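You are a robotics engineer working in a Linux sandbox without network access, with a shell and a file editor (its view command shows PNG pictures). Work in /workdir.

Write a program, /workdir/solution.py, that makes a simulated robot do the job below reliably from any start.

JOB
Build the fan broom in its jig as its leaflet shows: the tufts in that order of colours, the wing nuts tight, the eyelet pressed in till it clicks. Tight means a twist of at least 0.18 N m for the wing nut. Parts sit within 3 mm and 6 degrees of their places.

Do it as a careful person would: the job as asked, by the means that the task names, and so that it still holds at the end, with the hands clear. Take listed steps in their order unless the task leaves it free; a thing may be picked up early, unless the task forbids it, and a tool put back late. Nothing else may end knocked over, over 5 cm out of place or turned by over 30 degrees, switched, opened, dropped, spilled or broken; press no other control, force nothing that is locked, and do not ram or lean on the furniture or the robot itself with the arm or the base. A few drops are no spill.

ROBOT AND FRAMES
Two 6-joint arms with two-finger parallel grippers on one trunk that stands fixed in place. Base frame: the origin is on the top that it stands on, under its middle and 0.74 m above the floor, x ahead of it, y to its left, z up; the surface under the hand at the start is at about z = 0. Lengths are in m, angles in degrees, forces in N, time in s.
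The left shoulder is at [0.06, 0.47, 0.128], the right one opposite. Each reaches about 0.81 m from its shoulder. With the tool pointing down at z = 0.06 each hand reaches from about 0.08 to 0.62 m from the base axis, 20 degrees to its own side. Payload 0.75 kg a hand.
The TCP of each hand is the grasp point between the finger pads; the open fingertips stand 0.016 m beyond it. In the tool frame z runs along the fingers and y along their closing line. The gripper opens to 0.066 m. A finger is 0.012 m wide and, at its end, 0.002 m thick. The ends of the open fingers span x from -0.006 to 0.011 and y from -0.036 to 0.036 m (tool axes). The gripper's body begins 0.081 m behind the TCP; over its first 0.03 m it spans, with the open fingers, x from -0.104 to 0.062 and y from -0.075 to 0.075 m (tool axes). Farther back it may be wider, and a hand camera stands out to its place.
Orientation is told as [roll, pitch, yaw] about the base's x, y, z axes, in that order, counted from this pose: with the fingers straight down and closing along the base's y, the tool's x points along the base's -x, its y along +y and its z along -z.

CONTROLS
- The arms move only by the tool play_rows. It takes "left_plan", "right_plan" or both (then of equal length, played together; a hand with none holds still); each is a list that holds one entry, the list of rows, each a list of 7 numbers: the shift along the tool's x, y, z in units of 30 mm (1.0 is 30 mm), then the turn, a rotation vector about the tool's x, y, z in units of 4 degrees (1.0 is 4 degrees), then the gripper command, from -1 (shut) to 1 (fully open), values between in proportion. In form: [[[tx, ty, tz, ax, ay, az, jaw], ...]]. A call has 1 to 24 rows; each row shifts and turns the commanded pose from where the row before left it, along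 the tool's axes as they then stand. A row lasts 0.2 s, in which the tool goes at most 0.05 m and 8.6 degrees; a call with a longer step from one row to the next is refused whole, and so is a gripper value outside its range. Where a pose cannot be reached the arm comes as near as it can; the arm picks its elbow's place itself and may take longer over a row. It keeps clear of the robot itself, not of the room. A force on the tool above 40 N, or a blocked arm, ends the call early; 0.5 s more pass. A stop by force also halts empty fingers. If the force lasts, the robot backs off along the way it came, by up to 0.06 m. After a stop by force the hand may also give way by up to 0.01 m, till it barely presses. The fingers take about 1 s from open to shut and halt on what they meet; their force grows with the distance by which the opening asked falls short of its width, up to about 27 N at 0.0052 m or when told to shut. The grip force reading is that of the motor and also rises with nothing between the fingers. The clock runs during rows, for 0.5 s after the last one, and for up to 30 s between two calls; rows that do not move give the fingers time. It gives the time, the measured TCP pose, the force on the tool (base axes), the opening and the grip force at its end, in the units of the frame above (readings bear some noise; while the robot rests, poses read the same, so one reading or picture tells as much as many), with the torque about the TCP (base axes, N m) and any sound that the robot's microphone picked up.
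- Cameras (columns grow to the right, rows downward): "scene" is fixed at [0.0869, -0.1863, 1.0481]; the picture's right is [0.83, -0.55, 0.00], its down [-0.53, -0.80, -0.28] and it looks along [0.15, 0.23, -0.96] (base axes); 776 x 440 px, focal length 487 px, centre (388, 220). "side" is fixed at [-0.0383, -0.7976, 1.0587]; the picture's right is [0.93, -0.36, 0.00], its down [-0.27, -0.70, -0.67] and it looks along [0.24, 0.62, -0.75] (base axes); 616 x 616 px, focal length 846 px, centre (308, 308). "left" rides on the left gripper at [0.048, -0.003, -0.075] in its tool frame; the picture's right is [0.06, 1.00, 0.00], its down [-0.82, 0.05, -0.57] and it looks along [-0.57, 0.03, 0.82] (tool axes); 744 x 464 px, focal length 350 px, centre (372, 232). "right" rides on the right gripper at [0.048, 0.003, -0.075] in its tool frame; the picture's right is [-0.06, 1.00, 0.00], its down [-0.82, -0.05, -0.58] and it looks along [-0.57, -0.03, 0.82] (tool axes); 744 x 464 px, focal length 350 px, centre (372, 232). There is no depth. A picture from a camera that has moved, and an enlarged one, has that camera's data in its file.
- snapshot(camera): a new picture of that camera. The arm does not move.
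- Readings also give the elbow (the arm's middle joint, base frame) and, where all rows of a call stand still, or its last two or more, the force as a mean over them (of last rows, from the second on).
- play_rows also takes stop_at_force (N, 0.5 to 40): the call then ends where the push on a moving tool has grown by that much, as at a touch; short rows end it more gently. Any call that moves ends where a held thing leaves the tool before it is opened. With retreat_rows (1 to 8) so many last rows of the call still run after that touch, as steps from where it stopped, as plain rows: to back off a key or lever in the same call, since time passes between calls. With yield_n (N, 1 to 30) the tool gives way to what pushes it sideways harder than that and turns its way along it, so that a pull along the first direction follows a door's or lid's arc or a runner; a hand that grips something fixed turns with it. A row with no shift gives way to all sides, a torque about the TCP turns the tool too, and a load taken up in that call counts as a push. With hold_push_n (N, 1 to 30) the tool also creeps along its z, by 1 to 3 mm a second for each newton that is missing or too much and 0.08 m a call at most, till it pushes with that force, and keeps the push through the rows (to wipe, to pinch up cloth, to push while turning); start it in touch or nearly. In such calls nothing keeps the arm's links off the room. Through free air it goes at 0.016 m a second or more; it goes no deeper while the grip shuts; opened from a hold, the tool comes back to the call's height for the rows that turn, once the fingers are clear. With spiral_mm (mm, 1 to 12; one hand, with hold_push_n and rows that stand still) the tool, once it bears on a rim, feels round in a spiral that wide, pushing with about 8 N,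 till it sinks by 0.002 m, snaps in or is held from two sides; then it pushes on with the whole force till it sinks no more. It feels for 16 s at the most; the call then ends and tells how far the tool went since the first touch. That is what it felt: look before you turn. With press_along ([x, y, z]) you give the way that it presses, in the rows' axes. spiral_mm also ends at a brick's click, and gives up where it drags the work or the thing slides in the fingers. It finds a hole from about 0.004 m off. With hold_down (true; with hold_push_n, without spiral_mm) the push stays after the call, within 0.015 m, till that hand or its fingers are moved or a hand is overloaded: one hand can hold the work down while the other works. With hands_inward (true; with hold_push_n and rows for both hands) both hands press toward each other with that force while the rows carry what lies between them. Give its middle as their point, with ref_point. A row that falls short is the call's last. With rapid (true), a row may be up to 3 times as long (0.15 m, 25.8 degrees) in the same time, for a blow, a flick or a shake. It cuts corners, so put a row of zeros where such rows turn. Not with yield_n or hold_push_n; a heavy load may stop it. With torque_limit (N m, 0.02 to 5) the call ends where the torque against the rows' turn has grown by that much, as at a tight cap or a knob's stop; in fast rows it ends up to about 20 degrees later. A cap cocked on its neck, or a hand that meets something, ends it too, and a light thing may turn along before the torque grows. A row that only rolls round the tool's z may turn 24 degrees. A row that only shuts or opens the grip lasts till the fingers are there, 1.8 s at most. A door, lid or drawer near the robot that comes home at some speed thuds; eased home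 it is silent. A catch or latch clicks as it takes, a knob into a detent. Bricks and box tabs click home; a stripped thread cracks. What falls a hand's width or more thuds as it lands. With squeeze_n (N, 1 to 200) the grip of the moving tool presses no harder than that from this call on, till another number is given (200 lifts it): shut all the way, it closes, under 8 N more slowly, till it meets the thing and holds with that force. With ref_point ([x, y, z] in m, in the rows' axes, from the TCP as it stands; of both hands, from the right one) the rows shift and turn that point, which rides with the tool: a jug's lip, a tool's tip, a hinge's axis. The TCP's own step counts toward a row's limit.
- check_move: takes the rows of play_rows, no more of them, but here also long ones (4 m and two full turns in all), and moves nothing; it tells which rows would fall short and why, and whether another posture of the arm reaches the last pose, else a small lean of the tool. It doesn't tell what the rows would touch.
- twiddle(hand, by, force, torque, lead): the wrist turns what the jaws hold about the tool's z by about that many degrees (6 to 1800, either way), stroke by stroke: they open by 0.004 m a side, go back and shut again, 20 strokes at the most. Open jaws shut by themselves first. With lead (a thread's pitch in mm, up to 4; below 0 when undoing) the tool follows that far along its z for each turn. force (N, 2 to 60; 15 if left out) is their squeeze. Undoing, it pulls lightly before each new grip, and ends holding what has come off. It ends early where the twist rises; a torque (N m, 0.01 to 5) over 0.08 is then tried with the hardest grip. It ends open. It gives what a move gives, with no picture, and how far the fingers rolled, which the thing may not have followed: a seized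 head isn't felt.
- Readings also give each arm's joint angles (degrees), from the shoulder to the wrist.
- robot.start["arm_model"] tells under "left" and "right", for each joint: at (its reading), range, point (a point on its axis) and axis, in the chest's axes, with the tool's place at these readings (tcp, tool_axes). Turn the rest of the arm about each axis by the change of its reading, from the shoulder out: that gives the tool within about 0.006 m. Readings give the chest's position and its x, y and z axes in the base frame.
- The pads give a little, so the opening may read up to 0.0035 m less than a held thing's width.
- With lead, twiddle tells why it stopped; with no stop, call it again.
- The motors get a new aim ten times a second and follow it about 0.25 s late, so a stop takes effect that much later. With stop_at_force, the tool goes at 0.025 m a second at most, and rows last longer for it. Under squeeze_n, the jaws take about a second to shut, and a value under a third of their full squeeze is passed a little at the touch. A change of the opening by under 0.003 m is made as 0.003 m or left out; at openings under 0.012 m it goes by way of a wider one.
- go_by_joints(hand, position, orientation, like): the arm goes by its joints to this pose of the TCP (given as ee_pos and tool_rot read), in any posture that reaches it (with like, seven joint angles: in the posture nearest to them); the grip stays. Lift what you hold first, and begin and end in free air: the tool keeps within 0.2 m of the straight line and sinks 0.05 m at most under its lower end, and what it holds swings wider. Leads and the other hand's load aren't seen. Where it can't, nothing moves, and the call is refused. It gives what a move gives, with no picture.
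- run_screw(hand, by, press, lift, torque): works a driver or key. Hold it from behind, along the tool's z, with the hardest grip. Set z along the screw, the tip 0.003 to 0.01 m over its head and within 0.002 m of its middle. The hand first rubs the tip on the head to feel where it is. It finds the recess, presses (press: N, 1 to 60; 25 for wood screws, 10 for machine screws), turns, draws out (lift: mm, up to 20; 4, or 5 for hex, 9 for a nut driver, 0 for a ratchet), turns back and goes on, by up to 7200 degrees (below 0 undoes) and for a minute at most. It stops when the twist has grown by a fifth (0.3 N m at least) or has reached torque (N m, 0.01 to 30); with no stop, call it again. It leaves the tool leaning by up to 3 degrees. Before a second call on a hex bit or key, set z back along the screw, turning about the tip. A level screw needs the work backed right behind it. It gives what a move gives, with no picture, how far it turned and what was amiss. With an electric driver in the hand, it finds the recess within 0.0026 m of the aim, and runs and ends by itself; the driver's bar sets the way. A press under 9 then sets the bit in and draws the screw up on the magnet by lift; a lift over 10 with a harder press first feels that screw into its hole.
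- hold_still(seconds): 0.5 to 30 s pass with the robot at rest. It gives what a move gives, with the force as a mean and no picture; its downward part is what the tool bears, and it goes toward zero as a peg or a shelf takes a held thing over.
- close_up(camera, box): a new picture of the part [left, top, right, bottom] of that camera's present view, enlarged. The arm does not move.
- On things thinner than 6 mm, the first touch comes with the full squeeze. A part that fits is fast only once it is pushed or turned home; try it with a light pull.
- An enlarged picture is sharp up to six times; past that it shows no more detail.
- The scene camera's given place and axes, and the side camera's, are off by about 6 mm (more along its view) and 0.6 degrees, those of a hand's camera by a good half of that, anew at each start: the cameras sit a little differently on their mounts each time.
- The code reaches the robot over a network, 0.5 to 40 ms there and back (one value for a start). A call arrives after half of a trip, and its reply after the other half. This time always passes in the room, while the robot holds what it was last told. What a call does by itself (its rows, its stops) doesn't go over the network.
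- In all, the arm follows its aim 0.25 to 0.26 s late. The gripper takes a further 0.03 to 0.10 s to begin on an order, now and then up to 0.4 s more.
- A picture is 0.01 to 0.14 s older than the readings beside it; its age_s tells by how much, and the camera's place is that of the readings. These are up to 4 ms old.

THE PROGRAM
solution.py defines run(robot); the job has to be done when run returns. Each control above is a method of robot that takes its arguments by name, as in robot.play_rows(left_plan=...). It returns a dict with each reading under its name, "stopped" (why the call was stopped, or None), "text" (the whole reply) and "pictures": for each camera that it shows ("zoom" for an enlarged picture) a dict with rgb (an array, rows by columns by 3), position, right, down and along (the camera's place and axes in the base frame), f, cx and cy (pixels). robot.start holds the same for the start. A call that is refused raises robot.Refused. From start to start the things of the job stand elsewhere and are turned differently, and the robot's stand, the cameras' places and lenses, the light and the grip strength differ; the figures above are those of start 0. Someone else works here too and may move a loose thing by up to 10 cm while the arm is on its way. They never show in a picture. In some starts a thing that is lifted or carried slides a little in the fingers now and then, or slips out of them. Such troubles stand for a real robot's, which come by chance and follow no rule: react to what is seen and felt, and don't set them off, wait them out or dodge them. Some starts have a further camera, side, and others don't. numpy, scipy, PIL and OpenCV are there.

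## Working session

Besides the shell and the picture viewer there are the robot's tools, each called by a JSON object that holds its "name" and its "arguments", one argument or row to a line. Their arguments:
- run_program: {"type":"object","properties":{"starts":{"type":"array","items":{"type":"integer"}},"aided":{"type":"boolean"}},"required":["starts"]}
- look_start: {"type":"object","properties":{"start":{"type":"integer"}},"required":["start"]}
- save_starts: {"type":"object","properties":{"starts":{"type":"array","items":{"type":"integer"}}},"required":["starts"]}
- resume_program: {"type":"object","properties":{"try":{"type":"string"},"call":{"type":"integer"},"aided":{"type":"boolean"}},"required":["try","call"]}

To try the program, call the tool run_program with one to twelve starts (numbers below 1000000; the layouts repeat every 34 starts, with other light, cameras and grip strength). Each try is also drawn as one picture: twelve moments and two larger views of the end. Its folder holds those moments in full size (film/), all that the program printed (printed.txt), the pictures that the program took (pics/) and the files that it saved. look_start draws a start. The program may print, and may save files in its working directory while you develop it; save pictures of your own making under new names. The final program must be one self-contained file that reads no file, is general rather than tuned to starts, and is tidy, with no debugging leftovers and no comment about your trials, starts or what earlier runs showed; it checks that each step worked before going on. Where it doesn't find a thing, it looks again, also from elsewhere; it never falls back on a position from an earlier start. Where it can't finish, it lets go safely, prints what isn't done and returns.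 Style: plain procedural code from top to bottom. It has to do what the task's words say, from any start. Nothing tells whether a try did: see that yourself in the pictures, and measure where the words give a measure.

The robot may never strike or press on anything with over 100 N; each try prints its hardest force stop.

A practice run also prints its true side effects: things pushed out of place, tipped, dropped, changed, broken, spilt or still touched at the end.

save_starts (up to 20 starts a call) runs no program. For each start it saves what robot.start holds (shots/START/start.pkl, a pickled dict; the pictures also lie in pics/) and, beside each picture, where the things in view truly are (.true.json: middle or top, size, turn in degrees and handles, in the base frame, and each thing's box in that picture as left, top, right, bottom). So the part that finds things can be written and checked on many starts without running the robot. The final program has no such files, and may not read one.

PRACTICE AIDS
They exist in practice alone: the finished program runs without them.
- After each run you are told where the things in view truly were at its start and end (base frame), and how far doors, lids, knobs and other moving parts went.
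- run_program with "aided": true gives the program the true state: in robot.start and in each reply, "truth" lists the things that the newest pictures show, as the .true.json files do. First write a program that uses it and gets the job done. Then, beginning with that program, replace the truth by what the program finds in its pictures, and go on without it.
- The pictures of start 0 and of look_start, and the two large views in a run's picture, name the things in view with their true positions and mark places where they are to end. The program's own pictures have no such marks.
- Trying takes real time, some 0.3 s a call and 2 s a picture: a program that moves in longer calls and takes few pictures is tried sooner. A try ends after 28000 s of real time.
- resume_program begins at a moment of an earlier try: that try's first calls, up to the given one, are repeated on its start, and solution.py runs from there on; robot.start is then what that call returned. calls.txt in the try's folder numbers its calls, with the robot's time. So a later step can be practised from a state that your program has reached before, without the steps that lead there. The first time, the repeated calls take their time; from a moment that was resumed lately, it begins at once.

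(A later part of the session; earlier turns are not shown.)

```bash
cd /workdir && cat src/e_calib.py
```

```text
# ---------------------------------------------------------------- cameras and calibration

JIG_MIDDLE = shift(0, 83, 33)
SHEET = shift(z=5) @ turn('y', 30)
SHEET_CORNERS = np.array([(0, -210, 0), (0, 210, 0), (0, 210, 297), (0, -210, 297)], float)


def hide(pic, pose, corners, margin=0):
    """Leave out the part of the picture that this convex body covers."""
    pixels, depth = project(pic, corners, pose)
    if depth.min() > 3:
        hull = cv2.convexHull(np.clip(pixels, -3e4, 3e4).astype(np.int32))
        cv2.fillConvexPoly(pic['free'], hull, 0)
        cv2.polylines(pic['free'], [hull], True, 0, 2 * margin + 1)


def hide_fingers(pic, pose, width):
    for side in (1, -1):
        for corners in (np.vstack([FINGER_TIP, FINGER_NECK, FINGER_ROOT[4:] * (.7, .7, 1)]), FINGER_ROOT,
                        block(-25, 22, 5, 75, -80, -55)):
            hide(pic, pose, (corners + (0, width / 2, 0)) * (1, side, 1), 4)


def prepare(camera, raw):
    """A picture with the best known pose of its camera."""
    pic = dict(lens_of(camera, raw), rgb=np.asarray(raw['rgb'], np.float32) * CAMERA[camera]['gains'], pose=eye(camera))
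    if camera in HANDS:
        pic['tool'] = tool(camera)
        hide_fingers(pic, pic['tool'], ARM[camera]['width'])
    return pic


def eye(camera):
    """The camera's present pose."""
    return tool(camera) @ ARM[camera]['mount'] if camera in HANDS else CAMERA[camera]['pose']


def take(camera, box=None):
    reply = call('snapshot', camera=camera) if box is None else call('close_up', camera=camera, box=box)
    return prepare(camera, next(iter(reply['pictures'].values())))


def take_close(camera, points, margin):
    """An enlarged picture of these points and the margin around them."""
    lens = dict(CAMERA[camera], pose=eye(camera))
    pixels, depth = project(lens, points)
    size = np.array(lens['free'].shape[::-1], float)
    share = np.clip(((np.ptp(pixels, axis=0) + 2 * margin * lens['f'] / max(depth.min(), 20)) / size).max(), .25, 1)
    corner = np.clip((pixels.min(0) + pixels.max(0) - size * share) / 2, 0, size * (1 - share))
    return take(camera, np.r_[corner, corner + size * share].round().astype(int).tolist() if share < .9 else None)


def line_edges(model, pic, pose):
    """Like outline, for a model that is only a list of lines, with the same step of colour across each."""
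    pixels = project(pic, model['points'], pose)[0]
    along = project(pic, model['points'] + .1 * model['tangents'], pose)[0] - pixels
    keep = in_view(pic, pixels)
    normals = along[:, ::-1] * (1, -1) / (norm(along, axis=1)[:, None] + 1e-9)
    return model['points'][keep], normals[keep], np.tile(model['step'], (keep.sum(), 1))


def line_model(lines, count, step):
    shares = np.linspace(.1, .9, count)[:, None]
    return dict(points=np.vstack([a + (b - a) * shares for a, b in lines]), step=step,
                tangents=np.vstack([np.tile((b - a) / norm(b - a), (count, 1)) for a, b in lines]))


def find_mount(hand):
    """Where the camera sits, from the outline of the open fingers."""
    lines = []
    for side in (1, -1):
        tip, neck = ((corners + (0, ARM[hand]['width'] / 2, 0)) * (1, side, 1) for corners in (FINGER_TIP, FINGER_NECK))
        lines += [line[::side] for line in ((neck[2], tip[2]), (tip[1], tip[0]), (tip[0], neck[0]))]
    pic = take(hand)
    pic['free'][:] = 1
    pose, share = fit_model(line_model(lines, 16, (0, 0, -.6)), [pic], pic['tool'], (4, 4, 5, .4, .4, .4),
                            (40, 25, 12, 6, 3), edges=line_edges)[:2]
    if share > .75:
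        ARM[hand]['mount'] = inv(pose) @ pic['pose']
    return share > .75


def calibrate():
    """Fit the joints' offsets and the jig's place to all views of the jig."""
    def misfit(x):
        ROOM['jig'], ARM['left']['offsets'], ARM['right']['offsets'] = flat(*x[:3]), x[3:9], x[9:]
        rows = [(x - ROOM['first fit']) / (15, 15, 2, *[2, .7, .7, 2, 2, 2] * 2)]
        for hand, q, seen, spread in ROOM['views']:
            camera = forward(hand, q + ARM[hand]['offsets']) @ ARM[hand]['mount']
            rows.append(untwist(inv(ROOM['jig'] @ JIG_MIDDLE) @ camera @ seen @ JIG_MIDDLE) / spread)
        return np.concatenate(rows)

    ROOM['fit'] = least_squares(misfit, ROOM['fit'], loss='soft_l1', f_scale=2., max_nfev=12).x
    misfit(ROOM['fit'])
    lay_out_room()


def bearing(hand, point):
    return np.degrees(np.arctan2(point[1] - shoulder(hand)[1], point[0] - shoulder(hand)[0]))


def is_free(hand, pose, room=15):
    q = joints_for(hand, pose)
    return q is not None and clearance(hand, q, ROOM['tall'] + ROOM['low'], bulk(hand)) > room


def view_pose(hand, point, range_, yaws, pitches, row=150):
    """The first free pose of the tool from which its camera has the point in that row and at that range."""
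    ray = np.array([0, (row - 232) / 350, 1])
    ahead = apply(ARM[hand]['mount'], ray / norm(ray) * range_)
    poses = (shift(*point) @ pointing(yaw, pitch) @ shift(*-ahead) for pitch in pitches for yaw in yaws)
    return next((pose for pose in poses if is_free(hand, pose)), None)


def find_jig(pic):
    """The jig's pose in a picture of the whole table, or None."""
    guess, score = spot_jig(pic, (0, 800, -500, 500), range(-180, 180, 6))
    pic['free'] &= cv2.erode((pic['rgb'].max(2) > 60).astype(np.uint8), np.ones((3, 3)))
    reaches = (25, 18, 12, 7, 4, 3) if pic['camera'] in HANDS else (8, 5, 3, 2)
    doubt = (15, 15, 15, 4, 4, 5) if pic['camera'] in HANDS else (15, 15, 10, 1, 1, 5)
    pose, share, count, _ = fit_model(ROOM['model'], [pic], guess, doubt, reaches)
    return pose if score > .15 and share > .5 and count > 100 else None


def find_leaflet(pics):
    """Where the leaflet stands beside the jig: its white sheet is brighter than all around it."""
    rim = line_model(list(zip(SHEET_CORNERS, np.roll(SHEET_CORNERS, -1, 0))), 20, (0, 0, .25))
    inward = np.cross((1, 0, 0), rim['tangents']) * 5
    poses = np.array([flat(x, y, yaw) for x in range(150, 240, 4) for y in range(-80, 280, 6) for yaw in range(-8, 9, 2)])
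    score = np.zeros(len(poses))
    for pic in pics:
        light, sides = np.log(cv2.blur(pic['rgb'].min(2), (3, 3)) + 12), []
        for points in (rim['points'] + inward, rim['points'] - inward):
            moved = np.einsum('nij,kj->nki', poses, np.c_[apply(SHEET, points), np.ones(len(points))])[..., :3]
            pixels, depth = project(pic, moved, ROOM['jig'])
            sides.append(np.where(in_view(pic, pixels) & (depth > 20), sample(light, np.clip(pixels, -9, 9999)), np.nan))
        score += np.nansum(np.clip(sides[0] - sides[1], -.1, .25) * (sides[0] > np.median(light) - .3), 1)
    return poses[score.argmax()] if score.max() > 4 else None


def look_at_jig(hand, range_, turned, pitches):
    middle = apply(ROOM['jig'], [0, 70, 30])
    pose = view_pose(hand, middle, range_, bearing(hand, middle) + turned * np.array([1, .8, 1.3, .5, 1.6]), pitches)
    if pose is None:
        return None
    travel(hand, pose)
    pic = take(hand)
    if any(view[0] == hand for view in ROOM['views']):
        seen, share, _, spread = fit_model(ROOM['model'], [pic], ROOM['jig'], (15, 15, 15, 4, 4, 4), (25, 14, 7, 4, 3))
    else:
        seen, share, spread = find_jig(dict(pic, free=pic['free'].copy())), 1., np.zeros(6)
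    if seen is not None and share > .6:
        ROOM['views'].append((hand, ARM[hand]['q'], inv(pic['pose']) @ seen, np.hypot(3 * spread, [.5] * 3 + [.12] * 3)))
        calibrate()
    return pic


def set_up(robot):
    """Find the jig and the leaflet, and learn how far the arms and their cameras are off."""
    ROOM.update(robot=robot, views=[], heard='', mistakes=[], model=make_model(jig_solids(), 3), jig=flat(360, -90, 0), leaflet=shift(150, 95))
    lay_out_room()
    for hand in HANDS:
        pose = read_pose(robot.start, hand)
        mount = inv(pose) @ given_pose(robot.start['pictures'][hand])
        ARM[hand].update({'q': inverse(hand, pose), 'sent': pose, 'offsets': np.zeros(6), 'mount': mount,
                          'joints': robot.start[hand + '_joint angles'], 'jaw': FULL_OPEN, 'width': FULL_OPEN,
                          'load': np.zeros((0, 4)), 'part': None})
    for camera, raw in robot.start['pictures'].items():
        CAMERA[camera] = dict(lens_of(camera, raw), gains=white_balance(raw), pose=given_pose(raw))
    for hand in HANDS:
        resync(hand)
        park(hand)
        for angle in (0, 40, -40, 80):
            if angle:
                slide(hand, tool(hand) @ turn('z', angle))
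            if find_mount(hand):
                break
        else:
            raise Trouble(f'the {hand} fingers were not recognised')
    ROOM['fixed'] = [camera for camera in robot.start['pictures'] if camera not in HANDS]
    pics = {camera: take(camera) for camera in ROOM['fixed']}
    seen = {camera: find_jig(pic) for camera, pic in pics.items()}
    seen = {camera: pose for camera, pose in seen.items() if pose is not None}
    for pose in list(seen.values())[:1]:
        ROOM['jig'] = flat(*pose[:2, 3], heading(pose))
    ROOM['fit'] = ROOM['first fit'] = np.r_[ROOM['jig'][:2, 3], heading(ROOM['jig']), np.zeros(12)]
    pics = [dict(pics[camera], pose=ROOM['jig'] @ inv(pose) @ pics[camera]['pose']) for camera, pose in seen.items()]
    leaflet = find_leaflet(pics)
    ROOM['leaflet'] = ROOM['leaflet'] if leaflet is None else leaflet
    lay_out_room()
    for hand in HANDS:
        for view in ((300, 0, (5, -5, -15)), (200, 80, (0, 15, 30)), (200, -80, (0, 15, 30)), (190, 0, (15, 0, -10))):
            look_at_jig(hand, *view)
        if sum(view[0] == hand for view in ROOM['views']) < 2:
            raise Trouble(f'the {hand} camera did not find the jig')
        park(hand)
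    for camera, pose in seen.items():
        CAMERA[camera]['pose'] = ROOM['jig'] @ inv(pose) @ CAMERA[camera]['pose']
```

```bash
cd /workdir && cat src/f_search.py
```

```text
# ---------------------------------------------------------------- recognising the parts

SHAPES = {'clamp': clamp_solids, 'washer': washer_solids, 'nut': nut_solids, 'eyelet': eyelet_solids}
MIDDLE = {'tuft': (0, 30, 0), 'clamp': (0, 101, 4.5), 'washer': (0, 0, 1.3), 'nut': (0, 0, 10), 'eyelet': (0, 0, 14)}
METAL = ('washer', 'nut', 'eyelet')
# The ways a part can rest on a level face, each with the span of headings over which it looks different.
RESTS = {'tuft': [(shift(0, -30, 7), 360)], 'clamp': [(shift(0, -101), 360)], 'washer': [(np.eye(4), 1)],
         'nut': [(np.eye(4), 180), (shift(0, 10, 7) @ turn('x', 90), 360)],
         'eyelet': [(np.eye(4), 1), (shift(0, 14, 11.5) @ turn('x', 90), 360), (shift(z=21) @ turn('x', 180), 1)]}


def make_part(kind, colour=None, seat=None):
    solids = tuft_solids(colour) if kind == 'tuft' else SHAPES[kind]()
    model = make_model(solids, {'tuft': 2, 'clamp': 3}.get(kind, 1))
    pieces = {'tuft': [corners for corners, _ in solids], 'clamp': arc(73, 129, 54, 0, 9, 4)}.get(kind, [model['corners']])
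    return dict(kind=kind, colour=colour, solids=solids, model=model, pieces=pieces, seat=seat,
                pose=None, last=None, done=False)


def middle_of(part, pose=None):
    return apply(part['pose'] if pose is None else pose, MIDDLE[part['kind']])


def alike(part, pose):
    """The poses in which the part looks the same as in this one."""
    step = {'washer': 15, 'eyelet': 15, 'nut': 180}.get(part['kind'], 360)
    return [pose @ turn('z', angle) for angle in range(0, 360, step)]


def hulls(parts):
    return [faces(apply(part['pose'], piece)) for part in parts if part['pose'] is not None for piece in part['pieces']]


def floors(point, radius):
    """The heights of the level faces within this radius of a point, the highest first."""
    clamps = [part for part in PARTS if part['done'] and part['kind'] == 'clamp']
    levels = [(CLAMP_TOP, hulls(clamps))] * len(clamps)
    levels += [(z, [solid for solid in ROOM['fittings'] if solid_top(solid) > z - 1]) for z in (HANDLE_TOP, 12)]
    return [z for z, solids in levels if distance(solids, np.array([(*point[:2], z - 1)]))[0] < radius] + [0]


def solid_top(solid):
    return -solid[solid[:, 2].argmax(), 3]


def on_level(pic, pixels, height):
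    """Where the rays through these pixels meet the level plane at this height."""
    rays = np.c_[(pixels - pic['centre']) / pic['f'], np.ones(len(pixels))] @ pic['pose'][:3, :3].T
    return pic['pose'][:3, 3] + rays * (height - pic['pose'][2, 3]) / rays[:, 2:]


def edge_field(rgb, seen, softness):
    """Each cell's edge as a complex number: up to 1 long, at twice the angle of the edge's normal."""
    down, across = np.gradient(np.log(cv2.GaussianBlur(rgb, (0, 0), .6) + 12), axis=(0, 1))
    field = ((across + 1j * down) ** 2).sum(2)
    return field / (np.abs(field) + softness ** 2) * cv2.erode(seen.astype(np.uint8), np.ones((3, 3)))


def standouts(pic, area, height):
    """Small grey things with edges in many directions, the plainest first."""
    rgb, seen, places = top_view(pic, area, height, 2)
    field = edge_field(rgb, seen, .08) * likeness(cv2.GaussianBlur(rgb, (0, 0), 1), STEEL, .12)
    size, real, imaginary = (cv2.GaussianBlur(np.float32(a), (0, 0), 4) for a in (np.abs(field), field.real, field.imag))
    score = size - np.hypot(real, imaginary)
    peaks = (score == cv2.dilate(score, np.ones((13, 13)))) & (score > .08)
    return places[peaks][np.argsort(-score[peaks])]


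def spot_metal(pic, part, point, radius):
    """The best match of a metal part's outline near this point, as (score, pose)."""
    best, whole = (0., None), dict(pic, free=np.ones_like(pic['free']))
    span, size = radius + 28, 2 * radius + 1
    for floor in floors(point, radius + 12):
        x, y, z = on_level(pic, project(pic, point[None])[0], floor + 8)[0]
        field = edge_field(*top_view(pic, (x - span, x + span + .5, y - span, y + span + .5), z, 1)[:2], .04)
        for pose in (flat(x, y, yaw, floor) @ rest for rest, yaws in RESTS[part['kind']] for yaw in range(0, yaws, 10)):
            points, normals, _ = outline(part['model'], whole, pose)
            if len(points) > 10:
                pixels = project(pic, points, pose)[0]
                at, ahead = (on_level(pic, p, z) @ (1, 1j, 0) - x - 1j * y for p in (pixels, pixels + normals[:, ::-1] * (1, -1)))
                columns, rows = (np.clip(a.round(), -28, 28).astype(int) + 28 for a in (at.real, at.imag))
                weights = -np.exp(-2j * np.angle(ahead - at)) / len(points)
                score = sum((field[v:v + size, u:u + size] * w).real for u, v, w in zip(columns, rows, weights))
                v, u = np.unravel_index(score.argmax(), score.shape)
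                if score[v, u] > best[0] and floors((x + u - radius, y + v - radius), 7)[0] == floor:
                    best = score[v, u], shift(u - radius, v - radius) @ pose
    return best


def spot_coloured(pic, part, area, floor=0):
    """Matches of a tuft's binding or of the clamp by their colour, as (score, pose), the best first."""
    colour, rest, cell = part['solids'][0][1], RESTS[part['kind']][0][0], 2.5
    coloured = [corners for corners, material in part['solids'] if material == colour]
    radius = norm(apply(rest, np.vstack(coloured))[:, :2], axis=1).max() + 14
    rgb, seen, places = top_view(pic, np.add(area, np.array([-1, 1, -1, 1]) * radius), floor + 8, cell)

    def stencil(yaw):
        inner = paint(coloured, turn('z', yaw) @ rest, radius, cell)
        around = cv2.dilate(inner, np.ones((9, 9))) - cv2.dilate(inner, np.ones((3, 3)))
        inner = cv2.erode(inner, np.ones((2, 2)))
        return [inner / inner.sum() - around / around.sum()]

    score, yaws = best_matches([likeness(rgb, colour, .17) * seen], stencil, range(0, 360, 5))
    score *= ((places[..., :2] >= area[::2]) & (places[..., :2] <= area[1::2])).all(2)
    while score.max() > .35:
        peak = np.unravel_index(score.argmax(), score.shape)
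        poses = [flat(*places[peak][:2], yaws[peak] + flip, floor) @ rest for flip in (0, 180)]
        yield score[peak], max(poses, key=lambda pose: straw_at(pic, pose)) if part['kind'] == 'tuft' else poses[0]
        score[norm(places - places[peak], axis=2) < radius] = 0


def straw_at(pic, pose):
    """How much yellower the picture is where a tuft in this pose has its straw than on either side of it."""
    points = np.array([[(x, y, 3) for y in range(66, 100, 2)] for x in (-18, -3, 0, 3, 18)], float)
    pixels = project(pic, points, pose)[0]
    tints = np.clip(tint_of(sample(pic['rgb'], pixels)).sum(2), -.1, .5)
    return np.where(in_view(pic, pixels[2]), tints[1:4].mean(0) - tints[::4].min(0), .05).mean()


def fit_part(pic, part, guess, doubt, tilt=1.):
    """A part's pose fitted to the picture, and the share of its outline that fits."""
    middle = middle_of(part, guess)
    scale = pic['f'] / project(pic, middle)[1]
    reaches = [int(max(3, doubt * scale * share)) for share in (2, 1.2, .6, .3)] + [3]
    pose, share, count, _ = fit_model(part['model'], [pic], guess, (doubt, doubt, 2.5, tilt, tilt, 2 * doubt), reaches,
                                      shift(*middle))
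    return pose, share * (count > 20)


def levelled(part, pose):
    """The pose with the height and lean of the rest that it is near, if it is near one."""
    floor = floors(middle_of(part, pose), 7)[0]
    for (rest, _), same in itertools.product(RESTS[part['kind']], alike(part, pose)):
        place = same @ inv(rest)
        if place[2, 2] > .991 and abs(place[2, 3] - floor) < 5:
            return flat(*(middle_of(part, pose)[:2]), heading(place), floor) @ rest
    return pose


def is_dark(pic, part, pose):
    """Whether the part is much darker than what lies around it, as the eyelet is."""
    corners, middle = apply(pose, part['model']['corners']), middle_of(part, pose)
    inner, outer = (sample(pic['rgb'], project(pic, points[None])[0]).mean(2)
                    for points in (middle + (corners - middle) * .8, np.c_[circle(32, middle[:2], 32), np.zeros(32)]))
    return np.median(inner) < .5 * np.median(outer)


def recognise(pic, point, radius, parts):
    """Which of these metal parts is near this point, as (part, pose), or (None, None)."""
    best = (0., None, None)
    for part in {part['kind']: part for part in parts[::-1]}.values():
        score, pose = spot_metal(pic, part, point, radius)
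        if score > .3 and is_dark(pic, part, pose) == (part['kind'] == 'eyelet'):
            pose, share = fit_part(pic, part, pose, 2)
            best = max(best, (score + share, part, pose), key=lambda match: match[0])
    return best[1:] if best[0] > 1. else (None, None)


# ---------------------------------------------------------------- searching the table

def table_cells():
    """Points of the table top where a part can lie."""
    x, y = np.meshgrid(np.arange(-90, ROOM['jig'][0, 3] + 380, 20.), np.arange(ROOM['jig'][1, 3] - 535, 620, 20.))
    cells = np.c_[x.ravel(), y.ravel(), np.full(x.size, 9.)]
    reached = np.min([norm(cells[:, :2] - shoulder(hand)[:2], axis=1) for hand in HANDS], 0) < 740
    return cells[reached & (distance(ROOM['tall'], cells) > 0)]


def in_sight(lens, points, solids):
    """Which points the camera sees well, from above and past these solids."""
    pixels, depth = project(lens, points)
    rays = lens['pose'][:3, 3] - points
    good = in_view(lens, pixels) & (depth > 20) & (norm(rays[:, :2], axis=1) < 1.2 * rays[:, 2])
    for share in (0, .05, .12, .25, .5):
        good[good] = distance(solids, points[good] + rays[good] * share) > 0
    return good


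def scan(camera, cells):
    """Take a picture and enter the missing parts that it shows among these cells; gives the cells that it showed."""
    pic = take(camera)
    screens = ROOM['tall'] + [faces(arm_hull(hand)) for hand in HANDS if hand != camera]
    shown = in_sight(pic, cells, screens)
    if not shown.any():
        return shown
    area = np.c_[cells[shown, :2].min(0) - 15, cells[shown, :2].max(0) + 15].ravel()

    def is_new(point, kind):
        known = hulls(part for part in PARTS if not part['done'] or kind == part['kind'])
        return (norm(cells[:, :2] - point[:2], axis=1).min() < 25 and in_sight(pic, point[None], screens)[0]
                and sum(norm(point[:2] - place[:2]) < 12 for what, place in ROOM['mistakes'] if what == kind) <= (camera in HANDS)
                and (not known or distance(known, point[None])[0] > 2))

    for part in sorted(missing('clamp', 'tuft'), key=lambda part: part['kind']):
        part['pose'] = next((pose for score, pose in spot_coloured(pic, part, area)
                             if score > .5 and is_new(middle_of(part, pose), part['kind'])), None)
    closes = []
    for point in [point for point in standouts(pic, area, 9) if is_new(point, None)][:30]:
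        if missing(*METAL) and is_new(point, None):
            around = point + prism(circle(32, corners=4), 0, 0)
            if not any(in_view(close, project(close, around)[0]).all() for close in closes):
                closes.append(take_close(camera, around, 8))
            close = max(closes, key=lambda close: in_view(close, project(close, around)[0]).sum())
            part, pose = recognise(close, point, 14, missing(*METAL))
            if part is not None and is_new(middle_of(part, pose), part['kind']):
                part['pose'] = levelled(part, pose)
    return shown


def missing(*kinds):
    return [part for part in PARTS if part['pose'] is None and part['kind'] in kinds]


def sweep(cells, height):
    """Bring a hand's camera over these cells, view by view; gives that hand each time."""
    views = []
    for hand in HANDS:
        lens = dict(CAMERA[hand], pose=ARM[hand]['mount'], free=CAMERA[hand]['free'].copy())
        hide_fingers(lens, np.eye(4), FULL_OPEN)
        lens['free'] = cv2.erode(lens['free'], np.ones((61, 61)), borderValue=0)
        for angle, radius, turned, pitch in itertools.product(range(-60, 125, 15), (220, 320, 420, 500), (0, 90, -90), (0, 22)):
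            pose = flat(*shoulder(hand)[:2], angle * SIGN[hand], height) @ shift(radius) @ pointing(turned, pitch)
            if is_free(hand, pose, 25):
                views.append((hand, pose, in_sight(dict(lens, pose=pose @ ARM[hand]['mount']), cells, ROOM['tall'])))
    left, chosen = np.ones(len(cells), bool), []
    while views:
        hand, pose, seen = max(views, key=lambda view: (view[2] & left).sum())
        if (seen & left).sum() < 4:
            break
        left &= ~seen
        chosen.append((hand, pose))
    for hand in sorted(HANDS, key=lambda hand: (hand == 'left') != bool(missing('tuft'))):
        for pose in [pose for who, pose in chosen if who == hand]:
            ARM[hand]['jaw'] = FULL_OPEN
            take_turn(hand)
            travel(hand, pose)
            yield hand


def cameras(near):
    """Ever new views of the table as (camera, cells): around a point first, then from the fixed cameras, then all over."""
    cells = table_cells()
    if near is not None:
        around = cells[norm(cells[:, :2] - near[:2], axis=1) < 135]
        yield from ((hand, around) for hand in sweep(around, 170))
    cells = cells[distance(ROOM['low'][1:], cells) > 0]
    for hand in HANDS:
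        park(hand)
    yield from ((camera, cells) for camera in ROOM['fixed'])
    yield from ((hand, cells) for hand in sweep(cells, 260))


def search(parts, near=None):
    """Look till these parts are found."""
    for camera, cells in cameras(near):
        scan(camera, cells)
        if all(part['pose'] is not None for part in parts):
            return True
    ROOM['mistakes'] = []
    return False
```

```bash
cd /workdir && cat src/g_plan.py
```

```text
# ---------------------------------------------------------------- choosing holds and resting places

DETOUR = 4.


def grip(point, depth, width, spare, yaw, pitch, roll=0, cost=0., seats=True, frame=np.eye(4)):
    """A way to hold a part: the tool's pose on it, with the fingertips so deep beyond the point they press on."""
    return dict(pose=shift(*point) @ frame @ pointing(yaw, pitch, roll) @ shift(-TIP[0], 0, depth - TIP[2]), depth=depth,
                width=width, opening=min(FULL_OPEN, width + 2 * spare), cost=cost + (roll / 12) ** 2, seats=seats)


HOLDS = {
    'tuft': [grip((0, along, 0), depth, 13.8, spare, yaw, pitch, roll, cost + .3 * (yaw < 0), along > 40)
             for along, depth, spare, cost in ((48, 3.5, 5.5, 0), (54, 2.5, 2.5, 4), (12, 2.5, 2.5, 6), (70, 2.5, 2.5, 12))
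             for yaw in (90, -90) for pitch in range(-30, 31, 10) for roll in (-16, -8, 0, 8, 16)],
    'clamp': [grip((*polar(101, angle), 4.5), 2.5, 56, 5, yaw - angle, pitch, cost=abs(angle) / 4)
              for angle in (0, -20, 20) for yaw in (0, 180) for pitch in range(-18, 19, 6)],
    'washer': [grip((0, 0, 1.3), 3, 22, 6, 90, pitch, cost=.3 * (pitch < 0)) for pitch in range(-24, 41, 8)]
    + [grip((0, 0, 1.3), 1.1, 22, spare, 90, 0, cost=12 - spare) for spare in (6, 2.5)],
    'nut': [grip((0, 0, 5), 2.5, 14, 7, 0, pitch) for pitch in range(-25, 26, 5)]
    + [grip((0, 0, 16), 3, 36, spare, 90, pitch, cost=7 - spare, seats=False) for spare in (7, 3) for pitch in range(-135, 136, 5)]
    + [grip((0, 0, 9), 2, 12, 9, yaw, pitch, cost=3, seats=False, frame=turn('x', 90)) for yaw in (0, 180) for pitch in range(-30, 31, 10)],
    'eyelet': [grip((0, 0, 17), 3, 23, spare, 90, pitch, cost=6 - spare, seats=abs(pitch) < 45)
               for spare in (6, 2.5) for pitch in [*range(-40, 41, 8), *range(50, 311, 10)]]}
TIPPING = {'nut': 20, 'eyelet': 10}


def obstacles(without):
    """The jig and all the parts but one."""
    return ROOM['fittings'] + hulls(part for part in PARTS if part is not without)


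def seated_hulls(parts):
    """The room that these parts will take up in the jig."""
    return hulls(dict(part, pose=ROOM['jig'] @ part['seat']) for part in parts)


def effort(hand, pose, opening, solids):
    """How awkward it is to work at this pose of the tool, and to come and go; infinite where it cannot be done."""
    joints = []
    for stop in (pose, shift(z=28) @ pose, pose @ shift(z=-45)):
        joints.append(joints_for(hand, stop))
        if joints[-1] is None:
            return np.inf
    points = np.vstack([BODY, finger_points(opening)])
    heights = apply(pose, points[:, :3])[:, 2] - points[:, 3]
    far = min(heights[:len(BODY)].min(), clearance(hand, joints[0], ROOM['tall'], points))
    if heights.min() < .1 or far < 6:
        return np.inf
    room = distance(solids, apply(pose, points[:, :3])) - 1.2 * points[:, 3]
    near = room.min()
    if near < -2 or room[points[:, 2] > TIP[2] - 1].min() < .3:
        return np.inf
    stretch = max(0, 60 - min(q[2] for q in joints)) / 14
    tightness = 3 / (max(near, 0) + .5) + 10 * max(-near, 0) + 20 / far
    return (lean(pose) / 20) ** 2 + stretch ** 2 + tightness + (max(abs(q[5]) for q in joints) / 160) ** 8


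def easiest(grasps, poses, solids, bound=np.inf):
    """The cheapest of some (cost, hand, hold) at one of some (cost, pose) of the part, as (cost, hand, hold, pose)."""
    best = (bound, None, None, None)
    for cost, hand, hold, *_ in grasps:
        for extra, pose in poses:
            down = -pose[2, :3] @ hold['pose'][:3, 2]
            if down > .5 and cost + extra + 16 * (1 - down) < best[0]:
                total = cost + extra + effort(hand, pose @ hold['pose'], hold['opening'], solids)
                best = (total, hand, hold, pose) if total < best[0] else best
    return best


def usable(holds, poses, solids):
    """Each hand and hold that can be used at one of these poses of the part, as (cost, hand, hold, pose), easiest first."""
    found = [easiest([(hold['cost'], hand, hold)], [(0, pose) for pose in poses], solids) for hand in HANDS for hold in holds]
    return sorted((grasp for grasp in found if grasp[1]), key=lambda grasp: grasp[0])


def is_in_the_way(part):
    """Whether the parts that go in before this one would hem it in."""
    before = seated_hulls(itertools.takewhile(lambda other: other is not part, PARTS))
    if part['pose'] is None or not before or distance(before, middle_of(part)[None])[0] > 150:
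        return False
    now, later = ([grasp[0] for grasp in usable(HOLDS[part['kind']], alike(part, part['pose']), solids)] + [99]
                  for solids in (obstacles(part), obstacles(part) + before))
    return later[0] > now[0] + 1.5


def resting_places(part, hands, near, solids):
    """Poses in which the part can be put down on the table, free of all else and handy for these hands."""
    cells, solids = table_cells(), solids + ROOM['tall']
    room = distance(solids, cells)
    reach = np.array([norm(cells[:, :2] - shoulder(hand)[:2], axis=1) for hand in hands])
    cost = (np.maximum(reach - 470, 0) + np.maximum(280 - reach, 0)).sum(0) / 30 + norm(cells - near, axis=1) / 200
    cost = np.where((room > 30) & (cells[:, 0] > 40), cost + 250 / np.maximum(room, 1), np.inf)
    spots = 0
    while cost.min() < np.inf and spots < 12:
        spot, poses = cells[cost.argmin()], []
        for rest, span in RESTS[part['kind']][:2]:
            footprint = (np.argwhere(paint([corners for corners, _ in part['solids']], rest, 180, 6))[:, ::-1] - 30) * 6.
            places = [flat(*spot[:2], yaw) for yaw in range(0, span, 20)]
            poses += [place @ rest for place in places
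                      if distance(solids, apply(place, np.c_[footprint, np.full(len(footprint), 5)])).min() > 10]
        cost[norm(cells - spot, axis=1) < (45 if poses else 5)] = np.inf
        spots += bool(poses)
        yield from poses


def releases(part, rest):
    """The (cost, pose) in which the part can be let go so that it comes to this rest."""
    most = TIPPING.get(part['kind'], 0) * (lean(rest) < 1)
    return [((tip / 8) ** 2, shift(z=7 * np.sin(np.radians(abs(tip)))) @ pose @ turn('x', tip))
            for tip in sorted(range(-most, most + 1, 5), key=abs) for pose in alike(part, rest)]


def plan(part, seats, aside=False):
    """The next move of a part, straight to a seat or to a rest from which that is easier.

    Gives the hand, the hold, the part's pose as that hold counts it, the pose to bring it to, and whether that is a seat.
    """
    solids, holds = obstacles(part), HOLDS[part['kind']]
    takes = usable(holds, alike(part, part['pose']), solids)
    gives = usable([hold for hold in holds if hold['seats']], seats, solids)
    if not takes or not gives:
        raise Trouble(f'no hold on the {part["kind"]} is within reach')
    best = min(((take[0] + give[0] - take[2]['cost'], *take[1:], give[3], True) for take in takes for give in gives
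                if take[1] == give[1] and take[2] is give[2] and not aside), key=lambda move: move[0], default=(np.inf,))
    least = DETOUR + takes[0][0] + gives[0][0]
    later = solids + seated_hulls(PARTS)
    for rest in resting_places(part, {takes[0][1], gives[0][1]}, middle_of(part), later) if best[0] > least + 2 else ():
        bound = best[0] - DETOUR - takes[0][0]
        onward = easiest(gives[:24], [(0, pose) for pose in alike(part, rest)], later, min(bound, 90 + lean(rest) / 9))[0]
        cost, hand, hold, release = easiest(takes, releases(part, rest), solids, best[0] - DETOUR - onward)
        if hand and onward < bound:
            start = next(take[3] for take in takes if take[1] == hand and take[2] is hold)
            best = DETOUR + onward + cost, hand, hold, start, release, False
    if best[0] == np.inf:
        raise Trouble(f'no way was found to carry the {part["kind"]}')
    ROOM['plan cost'] = best[0]
    return best[1:]
```

```bash
cd /workdir && cat src/h_handle.py
```

```text
# ---------------------------------------------------------------- picking up and putting down

# How high over its seat a part begins to go in, how high it is let go, and how well it has to be lined up.
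SEATING = {'tuft': (14., .5, 1.2), 'clamp': (21.3, 1.5, .7), 'washer': (12.3, 5.5, .6), 'nut': (4., -.5, .6), 'eyelet': (10.5, 0., .6)}


def name(part):
    return {BLUE: 'blue ', YELLOW: 'yellow ', RED: 'red ', GREEN: 'green ', None: ''}[part['colour']] + part['kind']


def offset(part, pose, other):
    """How far the part's middle lies off between two of its poses, and how far it is turned."""
    return norm(middle_of(part, pose) - middle_of(part, other)), norm(untwist(inv(pose) @ other)[3:])


def close_look(hand, part, pose, margin):
    return take_close(hand, apply(pose, part['model']['points']), margin)


def forget(part, reason):
    """Note that the part is not where it was thought to be."""
    part.update(last=middle_of(part), pose=None, done=False)
    raise Trouble(f'the {name(part)} {reason}')


def find_again(hand, part):
    """Look for the part about where it should lie."""
    pic, middle = close_look(hand, part, part['pose'], 22), middle_of(part)
    if part['kind'] in METAL:
        pose = recognise(pic, middle, 16, [part])[1]
    else:
        area, floor = np.repeat(middle[:2], 2) + (-20, 20, -20, 20), middle[2] - 6
        guesses = [pose for _, pose in itertools.islice(spot_coloured(pic, part, area, floor), 1)] + [part['pose']]
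        pose = next((pose for pose, share in (fit_part(pic, part, guess, 4) for guess in guesses) if share > .45), None)
    if pose is None:
        ROOM['mistakes'].append((part['kind'], middle))
        forget(part, 'was not where it had been seen')
    part['pose'] = min(alike(part, levelled(part, pose)), key=lambda same: offset(part, same, part['pose'])[1])


def pick(hand, part, hold):
    """Take hold of the part and lift it; tells whether it lay as planned."""
    arm, planned = ARM[hand], part['pose']
    take_turn(hand)
    arm['jaw'] = FULL_OPEN
    travel(hand, planned @ hold['pose'] @ shift(z=-45))
    find_again(hand, part)
    moved = max(offset(part, planned, part['pose']))
    before, now = (effort(hand, pose @ hold['pose'], hold['opening'], obstacles(part)) for pose in (planned, part['pose']))
    if moved > 14 or (moved > 2 and now > before + 3):
        return False
    arm['jaw'] = min(FULL_OPEN, hold['opening'] + 14)
    go(hand, part['pose'] @ hold['pose'] @ shift(z=-20), 20, 1.5)
    pose, share = fit_part(close_look(hand, part, part['pose'], 8), part, part['pose'], 2)
    if share < .4:
        forget(part, 'was gone when the hand came down')
    jaws(hand, hold['opening'])
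    goal = shift(z=-1.5 * (hold['depth'] < 1.5)) @ pose @ hold['pose']
    slide(hand, goal @ shift(z=-3), 5)
    settle(hand, goal, .8, 4)
    jaws(hand, 0)
    if not hold['width'] - 5 < arm['width'] < hold['width'] + 3:
        back_off(hand, hold['opening'])
        raise Trouble(f'the fingers missed the {name(part)}')
    held = inv(tool(hand)) @ pose
    arm.update(part=part, hold=hold)
    note_held(hand, shift(y=-apply(held @ hold['pose'], TIP)[1]) @ held)
    slide(hand, shift(z=20) @ tool(hand), 7)
    look_in_hand(hand)
    return True


def note_held(hand, held):
    corners = apply(held, np.vstack(ARM[hand]['part']['pieces'])[::2])
    ARM[hand].update(held=held, load=np.c_[corners, np.zeros(len(corners))])


def is_holding(hand):
    return ARM[hand]['part'] is not None and ARM[hand]['width'] > ARM[hand]['hold']['width'] - 6


def look_in_hand(hand):
    """See how the part sits in the fingers; it may have slid."""
    arm, part = ARM[hand], ARM[hand]['part']
    if not is_holding(hand):
        raise Trouble(f'the {name(part)} slipped out of the fingers')
    pic = close_look(hand, part, tool(hand) @ arm['held'], 7)
    frame = pic['tool'] @ shift(TIP[0], 0, TIP[2] - arm['hold']['depth'])
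    reaches, best = [int(max(3, reach * pic['f'] / 100)) for reach in (3, 1.5, .7, 0)], (0, None)
    for x, z, angle in [(0, 0, 0), *itertools.product((0, -5, 5), (0, 4), (0, -15, 15, -35, 35))]:
        guess = frame @ shift(x, 0, z) @ turn('y', angle) @ inv(frame) @ pic['tool'] @ arm['held']
        pose, share = fit_model(part['model'], [pic], guess, (2, .5, 1.5, 1.5, 5, 2), reaches, frame)[:2]
        best = max(best, (share - .1 * bool(x or z or angle), pose), key=lambda fit: fit[0])
        if best[0] > .5:
            break
    if best[0] < .3:
        raise Trouble(f'the {name(part)} was not recognised in the fingers')
    note_held(hand, inv(pic['tool']) @ best[1])


def back_off(hand, opening):
    """Let go and draw the hand back."""
    jaws(hand, opening)
    ARM[hand].update(load=np.zeros((0, 4)), part=None)
    pose = tool(hand)
    path = straight(hand, pose, pose @ shift(z=-45), 10) or raised(hand, pose)
    if path:
        glide(hand, path)
    jaws(hand, FULL_OPEN)


def put_down(hand, release):
    """Set the held part down on the table in this pose."""
    arm, part = ARM[hand], ARM[hand]['part']
    travel(hand, shift(z=15) @ release @ inv(arm['held']))
    look_in_hand(hand)
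    goal = shift(z=-.5) @ release @ inv(arm['held'])
    slide(hand, shift(z=4) @ goal, 4)
    slide(hand, goal, 2)
    part['pose'] = tool(hand) @ arm['held']
    back_off(hand, arm['hold']['opening'])
    find_again(hand, part)


def put_aside(hand):
    """Put what the hand holds down at the handiest free place."""
    arm, part = ARM[hand], ARM[hand]['part']
    solids = obstacles(part)
    poses = [release for rest in resting_places(part, [hand], tool(hand)[:3, 3], solids + seated_hulls(PARTS))
             for release in releases(part, rest)]
    for held in (arm['held'], inv(arm['hold']['pose'])):
        release = easiest([(0, hand, dict(arm['hold'], pose=inv(held)))], poses, solids)[3]
        if release is not None:
            travel(hand, shift(z=15) @ release @ inv(held))
            slide(hand, release @ inv(held), 3)
            break
    part['pose'] = tool(hand) @ arm['held']
    back_off(hand, arm['hold']['opening'])


def recover():
    """After a trouble, put down what a hand still holds, or note where it fell."""
    for hand in HANDS:
        arm, part = ARM[hand], ARM[hand]['part']
        if part is not None:
            jaws(hand, 0)
            if is_holding(hand):
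                put_aside(hand)
            else:
                part.update(last=middle_of(part, tool(hand) @ arm['held']), pose=None)
                arm.update(load=np.zeros((0, 4)), part=None)


# ---------------------------------------------------------------- fitting the parts into the jig

def look_at_seat(hand, seat, guess):
    """The jig's pose as the hand's camera has it, about this seat."""
    pic, part = take(hand), ARM[hand]['part']
    for piece in part['pieces'] if part else ():
        hide(pic, pic['tool'] @ ARM[hand]['held'], piece, 5)
    pose, share = fit_model(ROOM['model'], [pic], guess, (3, 3, 2, .5, .5, .5), (14, 8, 4, 3), guess @ shift(*seat[:3, 3]))[:2]
    return pose if share > .4 else guess


def measure_play(hand, jig):
    """How far the stock, which has play in the jig, has carried the held part's seat off its place."""
    part, model = ARM[hand]['part'], ROOM['model']
    marks = np.isin(model['owners'], (BROWN, STEEL, HOLE)) & (model['points'][:, 2] > 25)
    if part['kind'] in METAL:
        marks &= (norm(model['points'][:, :2] - part['seat'][:2, 3], axis=1) < 7) & (model['points'][:, 2] > part['seat'][2, 3] - 6)
    marks = dict(model, points=model['points'][marks], tangents=model['tangents'][marks])
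    pic = take_close(hand, apply(jig, marks['points']), 8)
    for piece in part['pieces']:
        hide(pic, pic['tool'] @ ARM[hand]['held'], piece, 5)
    reaches = [int(max(3, reach * pic['f'] / 120)) for reach in (2.5, 1.2, .6, 0)]
    pose, share, count, _ = fit_model(marks, [pic], jig, (1.5, 1.5, .3, .05, .05, .05 if part['kind'] in METAL else .7),
                                      reaches, jig @ shift(*middle_of(part, part['seat'])))
    return inv(jig) @ pose if share > .5 else np.eye(4)


def line_up(hand, seat, jig, height, tolerance):
    """Bring the held part this high over a seat, by sight; gives the jig's pose as last seen."""
    arm, part = ARM[hand], ARM[hand]['part']
    marks = np.array({'tuft': [(0, 0, 0), (0, 35, 0)], 'clamp': [(*stud, 0) for stud in STUDS]}.get(part['kind'], [(0, 0, 0)]))
    for _ in range(6):
        go(hand, shift(z=height) @ jig @ seat @ inv(arm['held']), 8, .7 * tolerance)
        look_in_hand(hand)
        jig = look_at_seat(hand, seat, jig)
        miss = apply(tool(hand) @ arm['held'], marks) - apply(shift(z=height) @ jig @ seat, marks)
        if norm(miss[:, :2], axis=1).max() < tolerance and abs(miss[:, 2].mean()) < 1.5:
            break
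    return jig


def lower(hand, place, height):
    """Lower the held part to this height over a place; tells whether it went that far."""
    arm, part = ARM[hand], ARM[hand]['part']
    goal = shift(z=height) @ place
    slide(hand, goal @ inv(arm['held']), 2.5)
    if (middle_of(part, tool(hand) @ arm['held']) - middle_of(part, goal))[2] > 1.2:
        slide(hand, goal @ inv(arm['held']))
    look_in_hand(hand)
    now = tool(hand) @ arm['held']
    return (middle_of(part, now) - middle_of(part, goal))[2] < 2.3 and lean(now) < 12


def insert(hand, planned):
    """Bring the held part to its seat, in about the planned pose, and let go there; tells whether it sits."""
    arm, part = ARM[hand], ARM[hand]['part']
    entry, release, tolerance = SEATING[part['kind']]
    seat = shift(z=-release) @ inv(ROOM['jig']) @ planned
    above = shift(z=entry + 12) @ ROOM['jig'] @ seat @ inv(arm['held'])
    beside = shift(*-np.r_[above[:2, 0], 0] * 24) @ above
    travel(hand, beside if part['kind'] in METAL and joints_for(hand, beside) is not None else above)
    look_in_hand(hand)
    jig = look_at_seat(hand, seat, ROOM['jig'])
    seat = measure_play(hand, jig) @ seat
    short = seat @ shift(y=4) if part['kind'] == 'tuft' else seat
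    for _ in range(4):
        jig = line_up(hand, short, jig, entry + 1.5, tolerance)
        if all(lower(hand, jig @ short, height) for height in sorted({max(entry - 5, release), release}, reverse=True)):
            break
        slide(hand, shift(z=entry + 5 - (inv(jig @ seat) @ tool(hand) @ arm['held'])[2, 3]) @ tool(hand), 4)
    else:
        raise Trouble(f'the {name(part)} would not go in')
    if part['kind'] == 'tuft':
        slide(hand, shift(z=release) @ jig @ seat @ shift(y=-2.5) @ inv(arm['held']), 2)
    part['pose'] = jig @ seat
    back_off(hand, min(arm['hold']['opening'], arm['hold']['width'] + 11))
    return check_seat(hand, part, seat, jig)


def check_seat(hand, part, seat, jig):
    """See whether the part sits in its seat, and if so make it a part of the jig."""
    jig = look_at_seat(hand, seat, jig)
    pose, share = fit_part(close_look(hand, part, jig @ seat, 6), part, jig @ seat, 1.5, 2)
    if share < .35:
        forget(part, 'was not seen in its seat')
    off, turned = offset(part, pose, jig @ seat)
    part['pose'] = ROOM['jig'] @ inv(jig) @ pose
    part['done'] = off < 2.8 and (lean(pose) if part['kind'] in METAL else turned) < 6
    rebuild_jig()
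    return part['done']


def rebuild_jig():
    """The jig's model with the parts that sit in it."""
    solids = jig_solids()
    for part in (part for part in PARTS if part['done']):
        if part['kind'] == 'clamp':
            solids += [(apply(part['seat'], corners), material) for corners, material in part['solids']]
        else:
            solids += [(apply(inv(ROOM['jig']) @ part['pose'], piece), UNSURE) for piece in part['pieces']]
    ROOM['model'] = make_model(solids, 3)


def bring(part, aside=False):
    """One move of a part, to its seat or to a better place on the table; tells whether that was all that is needed."""
    if part['pose'] is None and not search([part], part['last']):
        raise Trouble(f'the {name(part)} was not found')
    release = shift(z=SEATING[part['kind']][1]) @ ROOM['jig'] @ part['seat']
    seats = [release @ turn('z', angle) for angle in range(0, 360, 15 if part['kind'] in METAL else 360)]
    hand, hold, part['pose'], goal, seating = plan(part, seats, aside)
    if not pick(hand, part, hold):
        return False
    if seating:
        return insert(hand, goal)
    put_down(hand, goal)
    return aside
```

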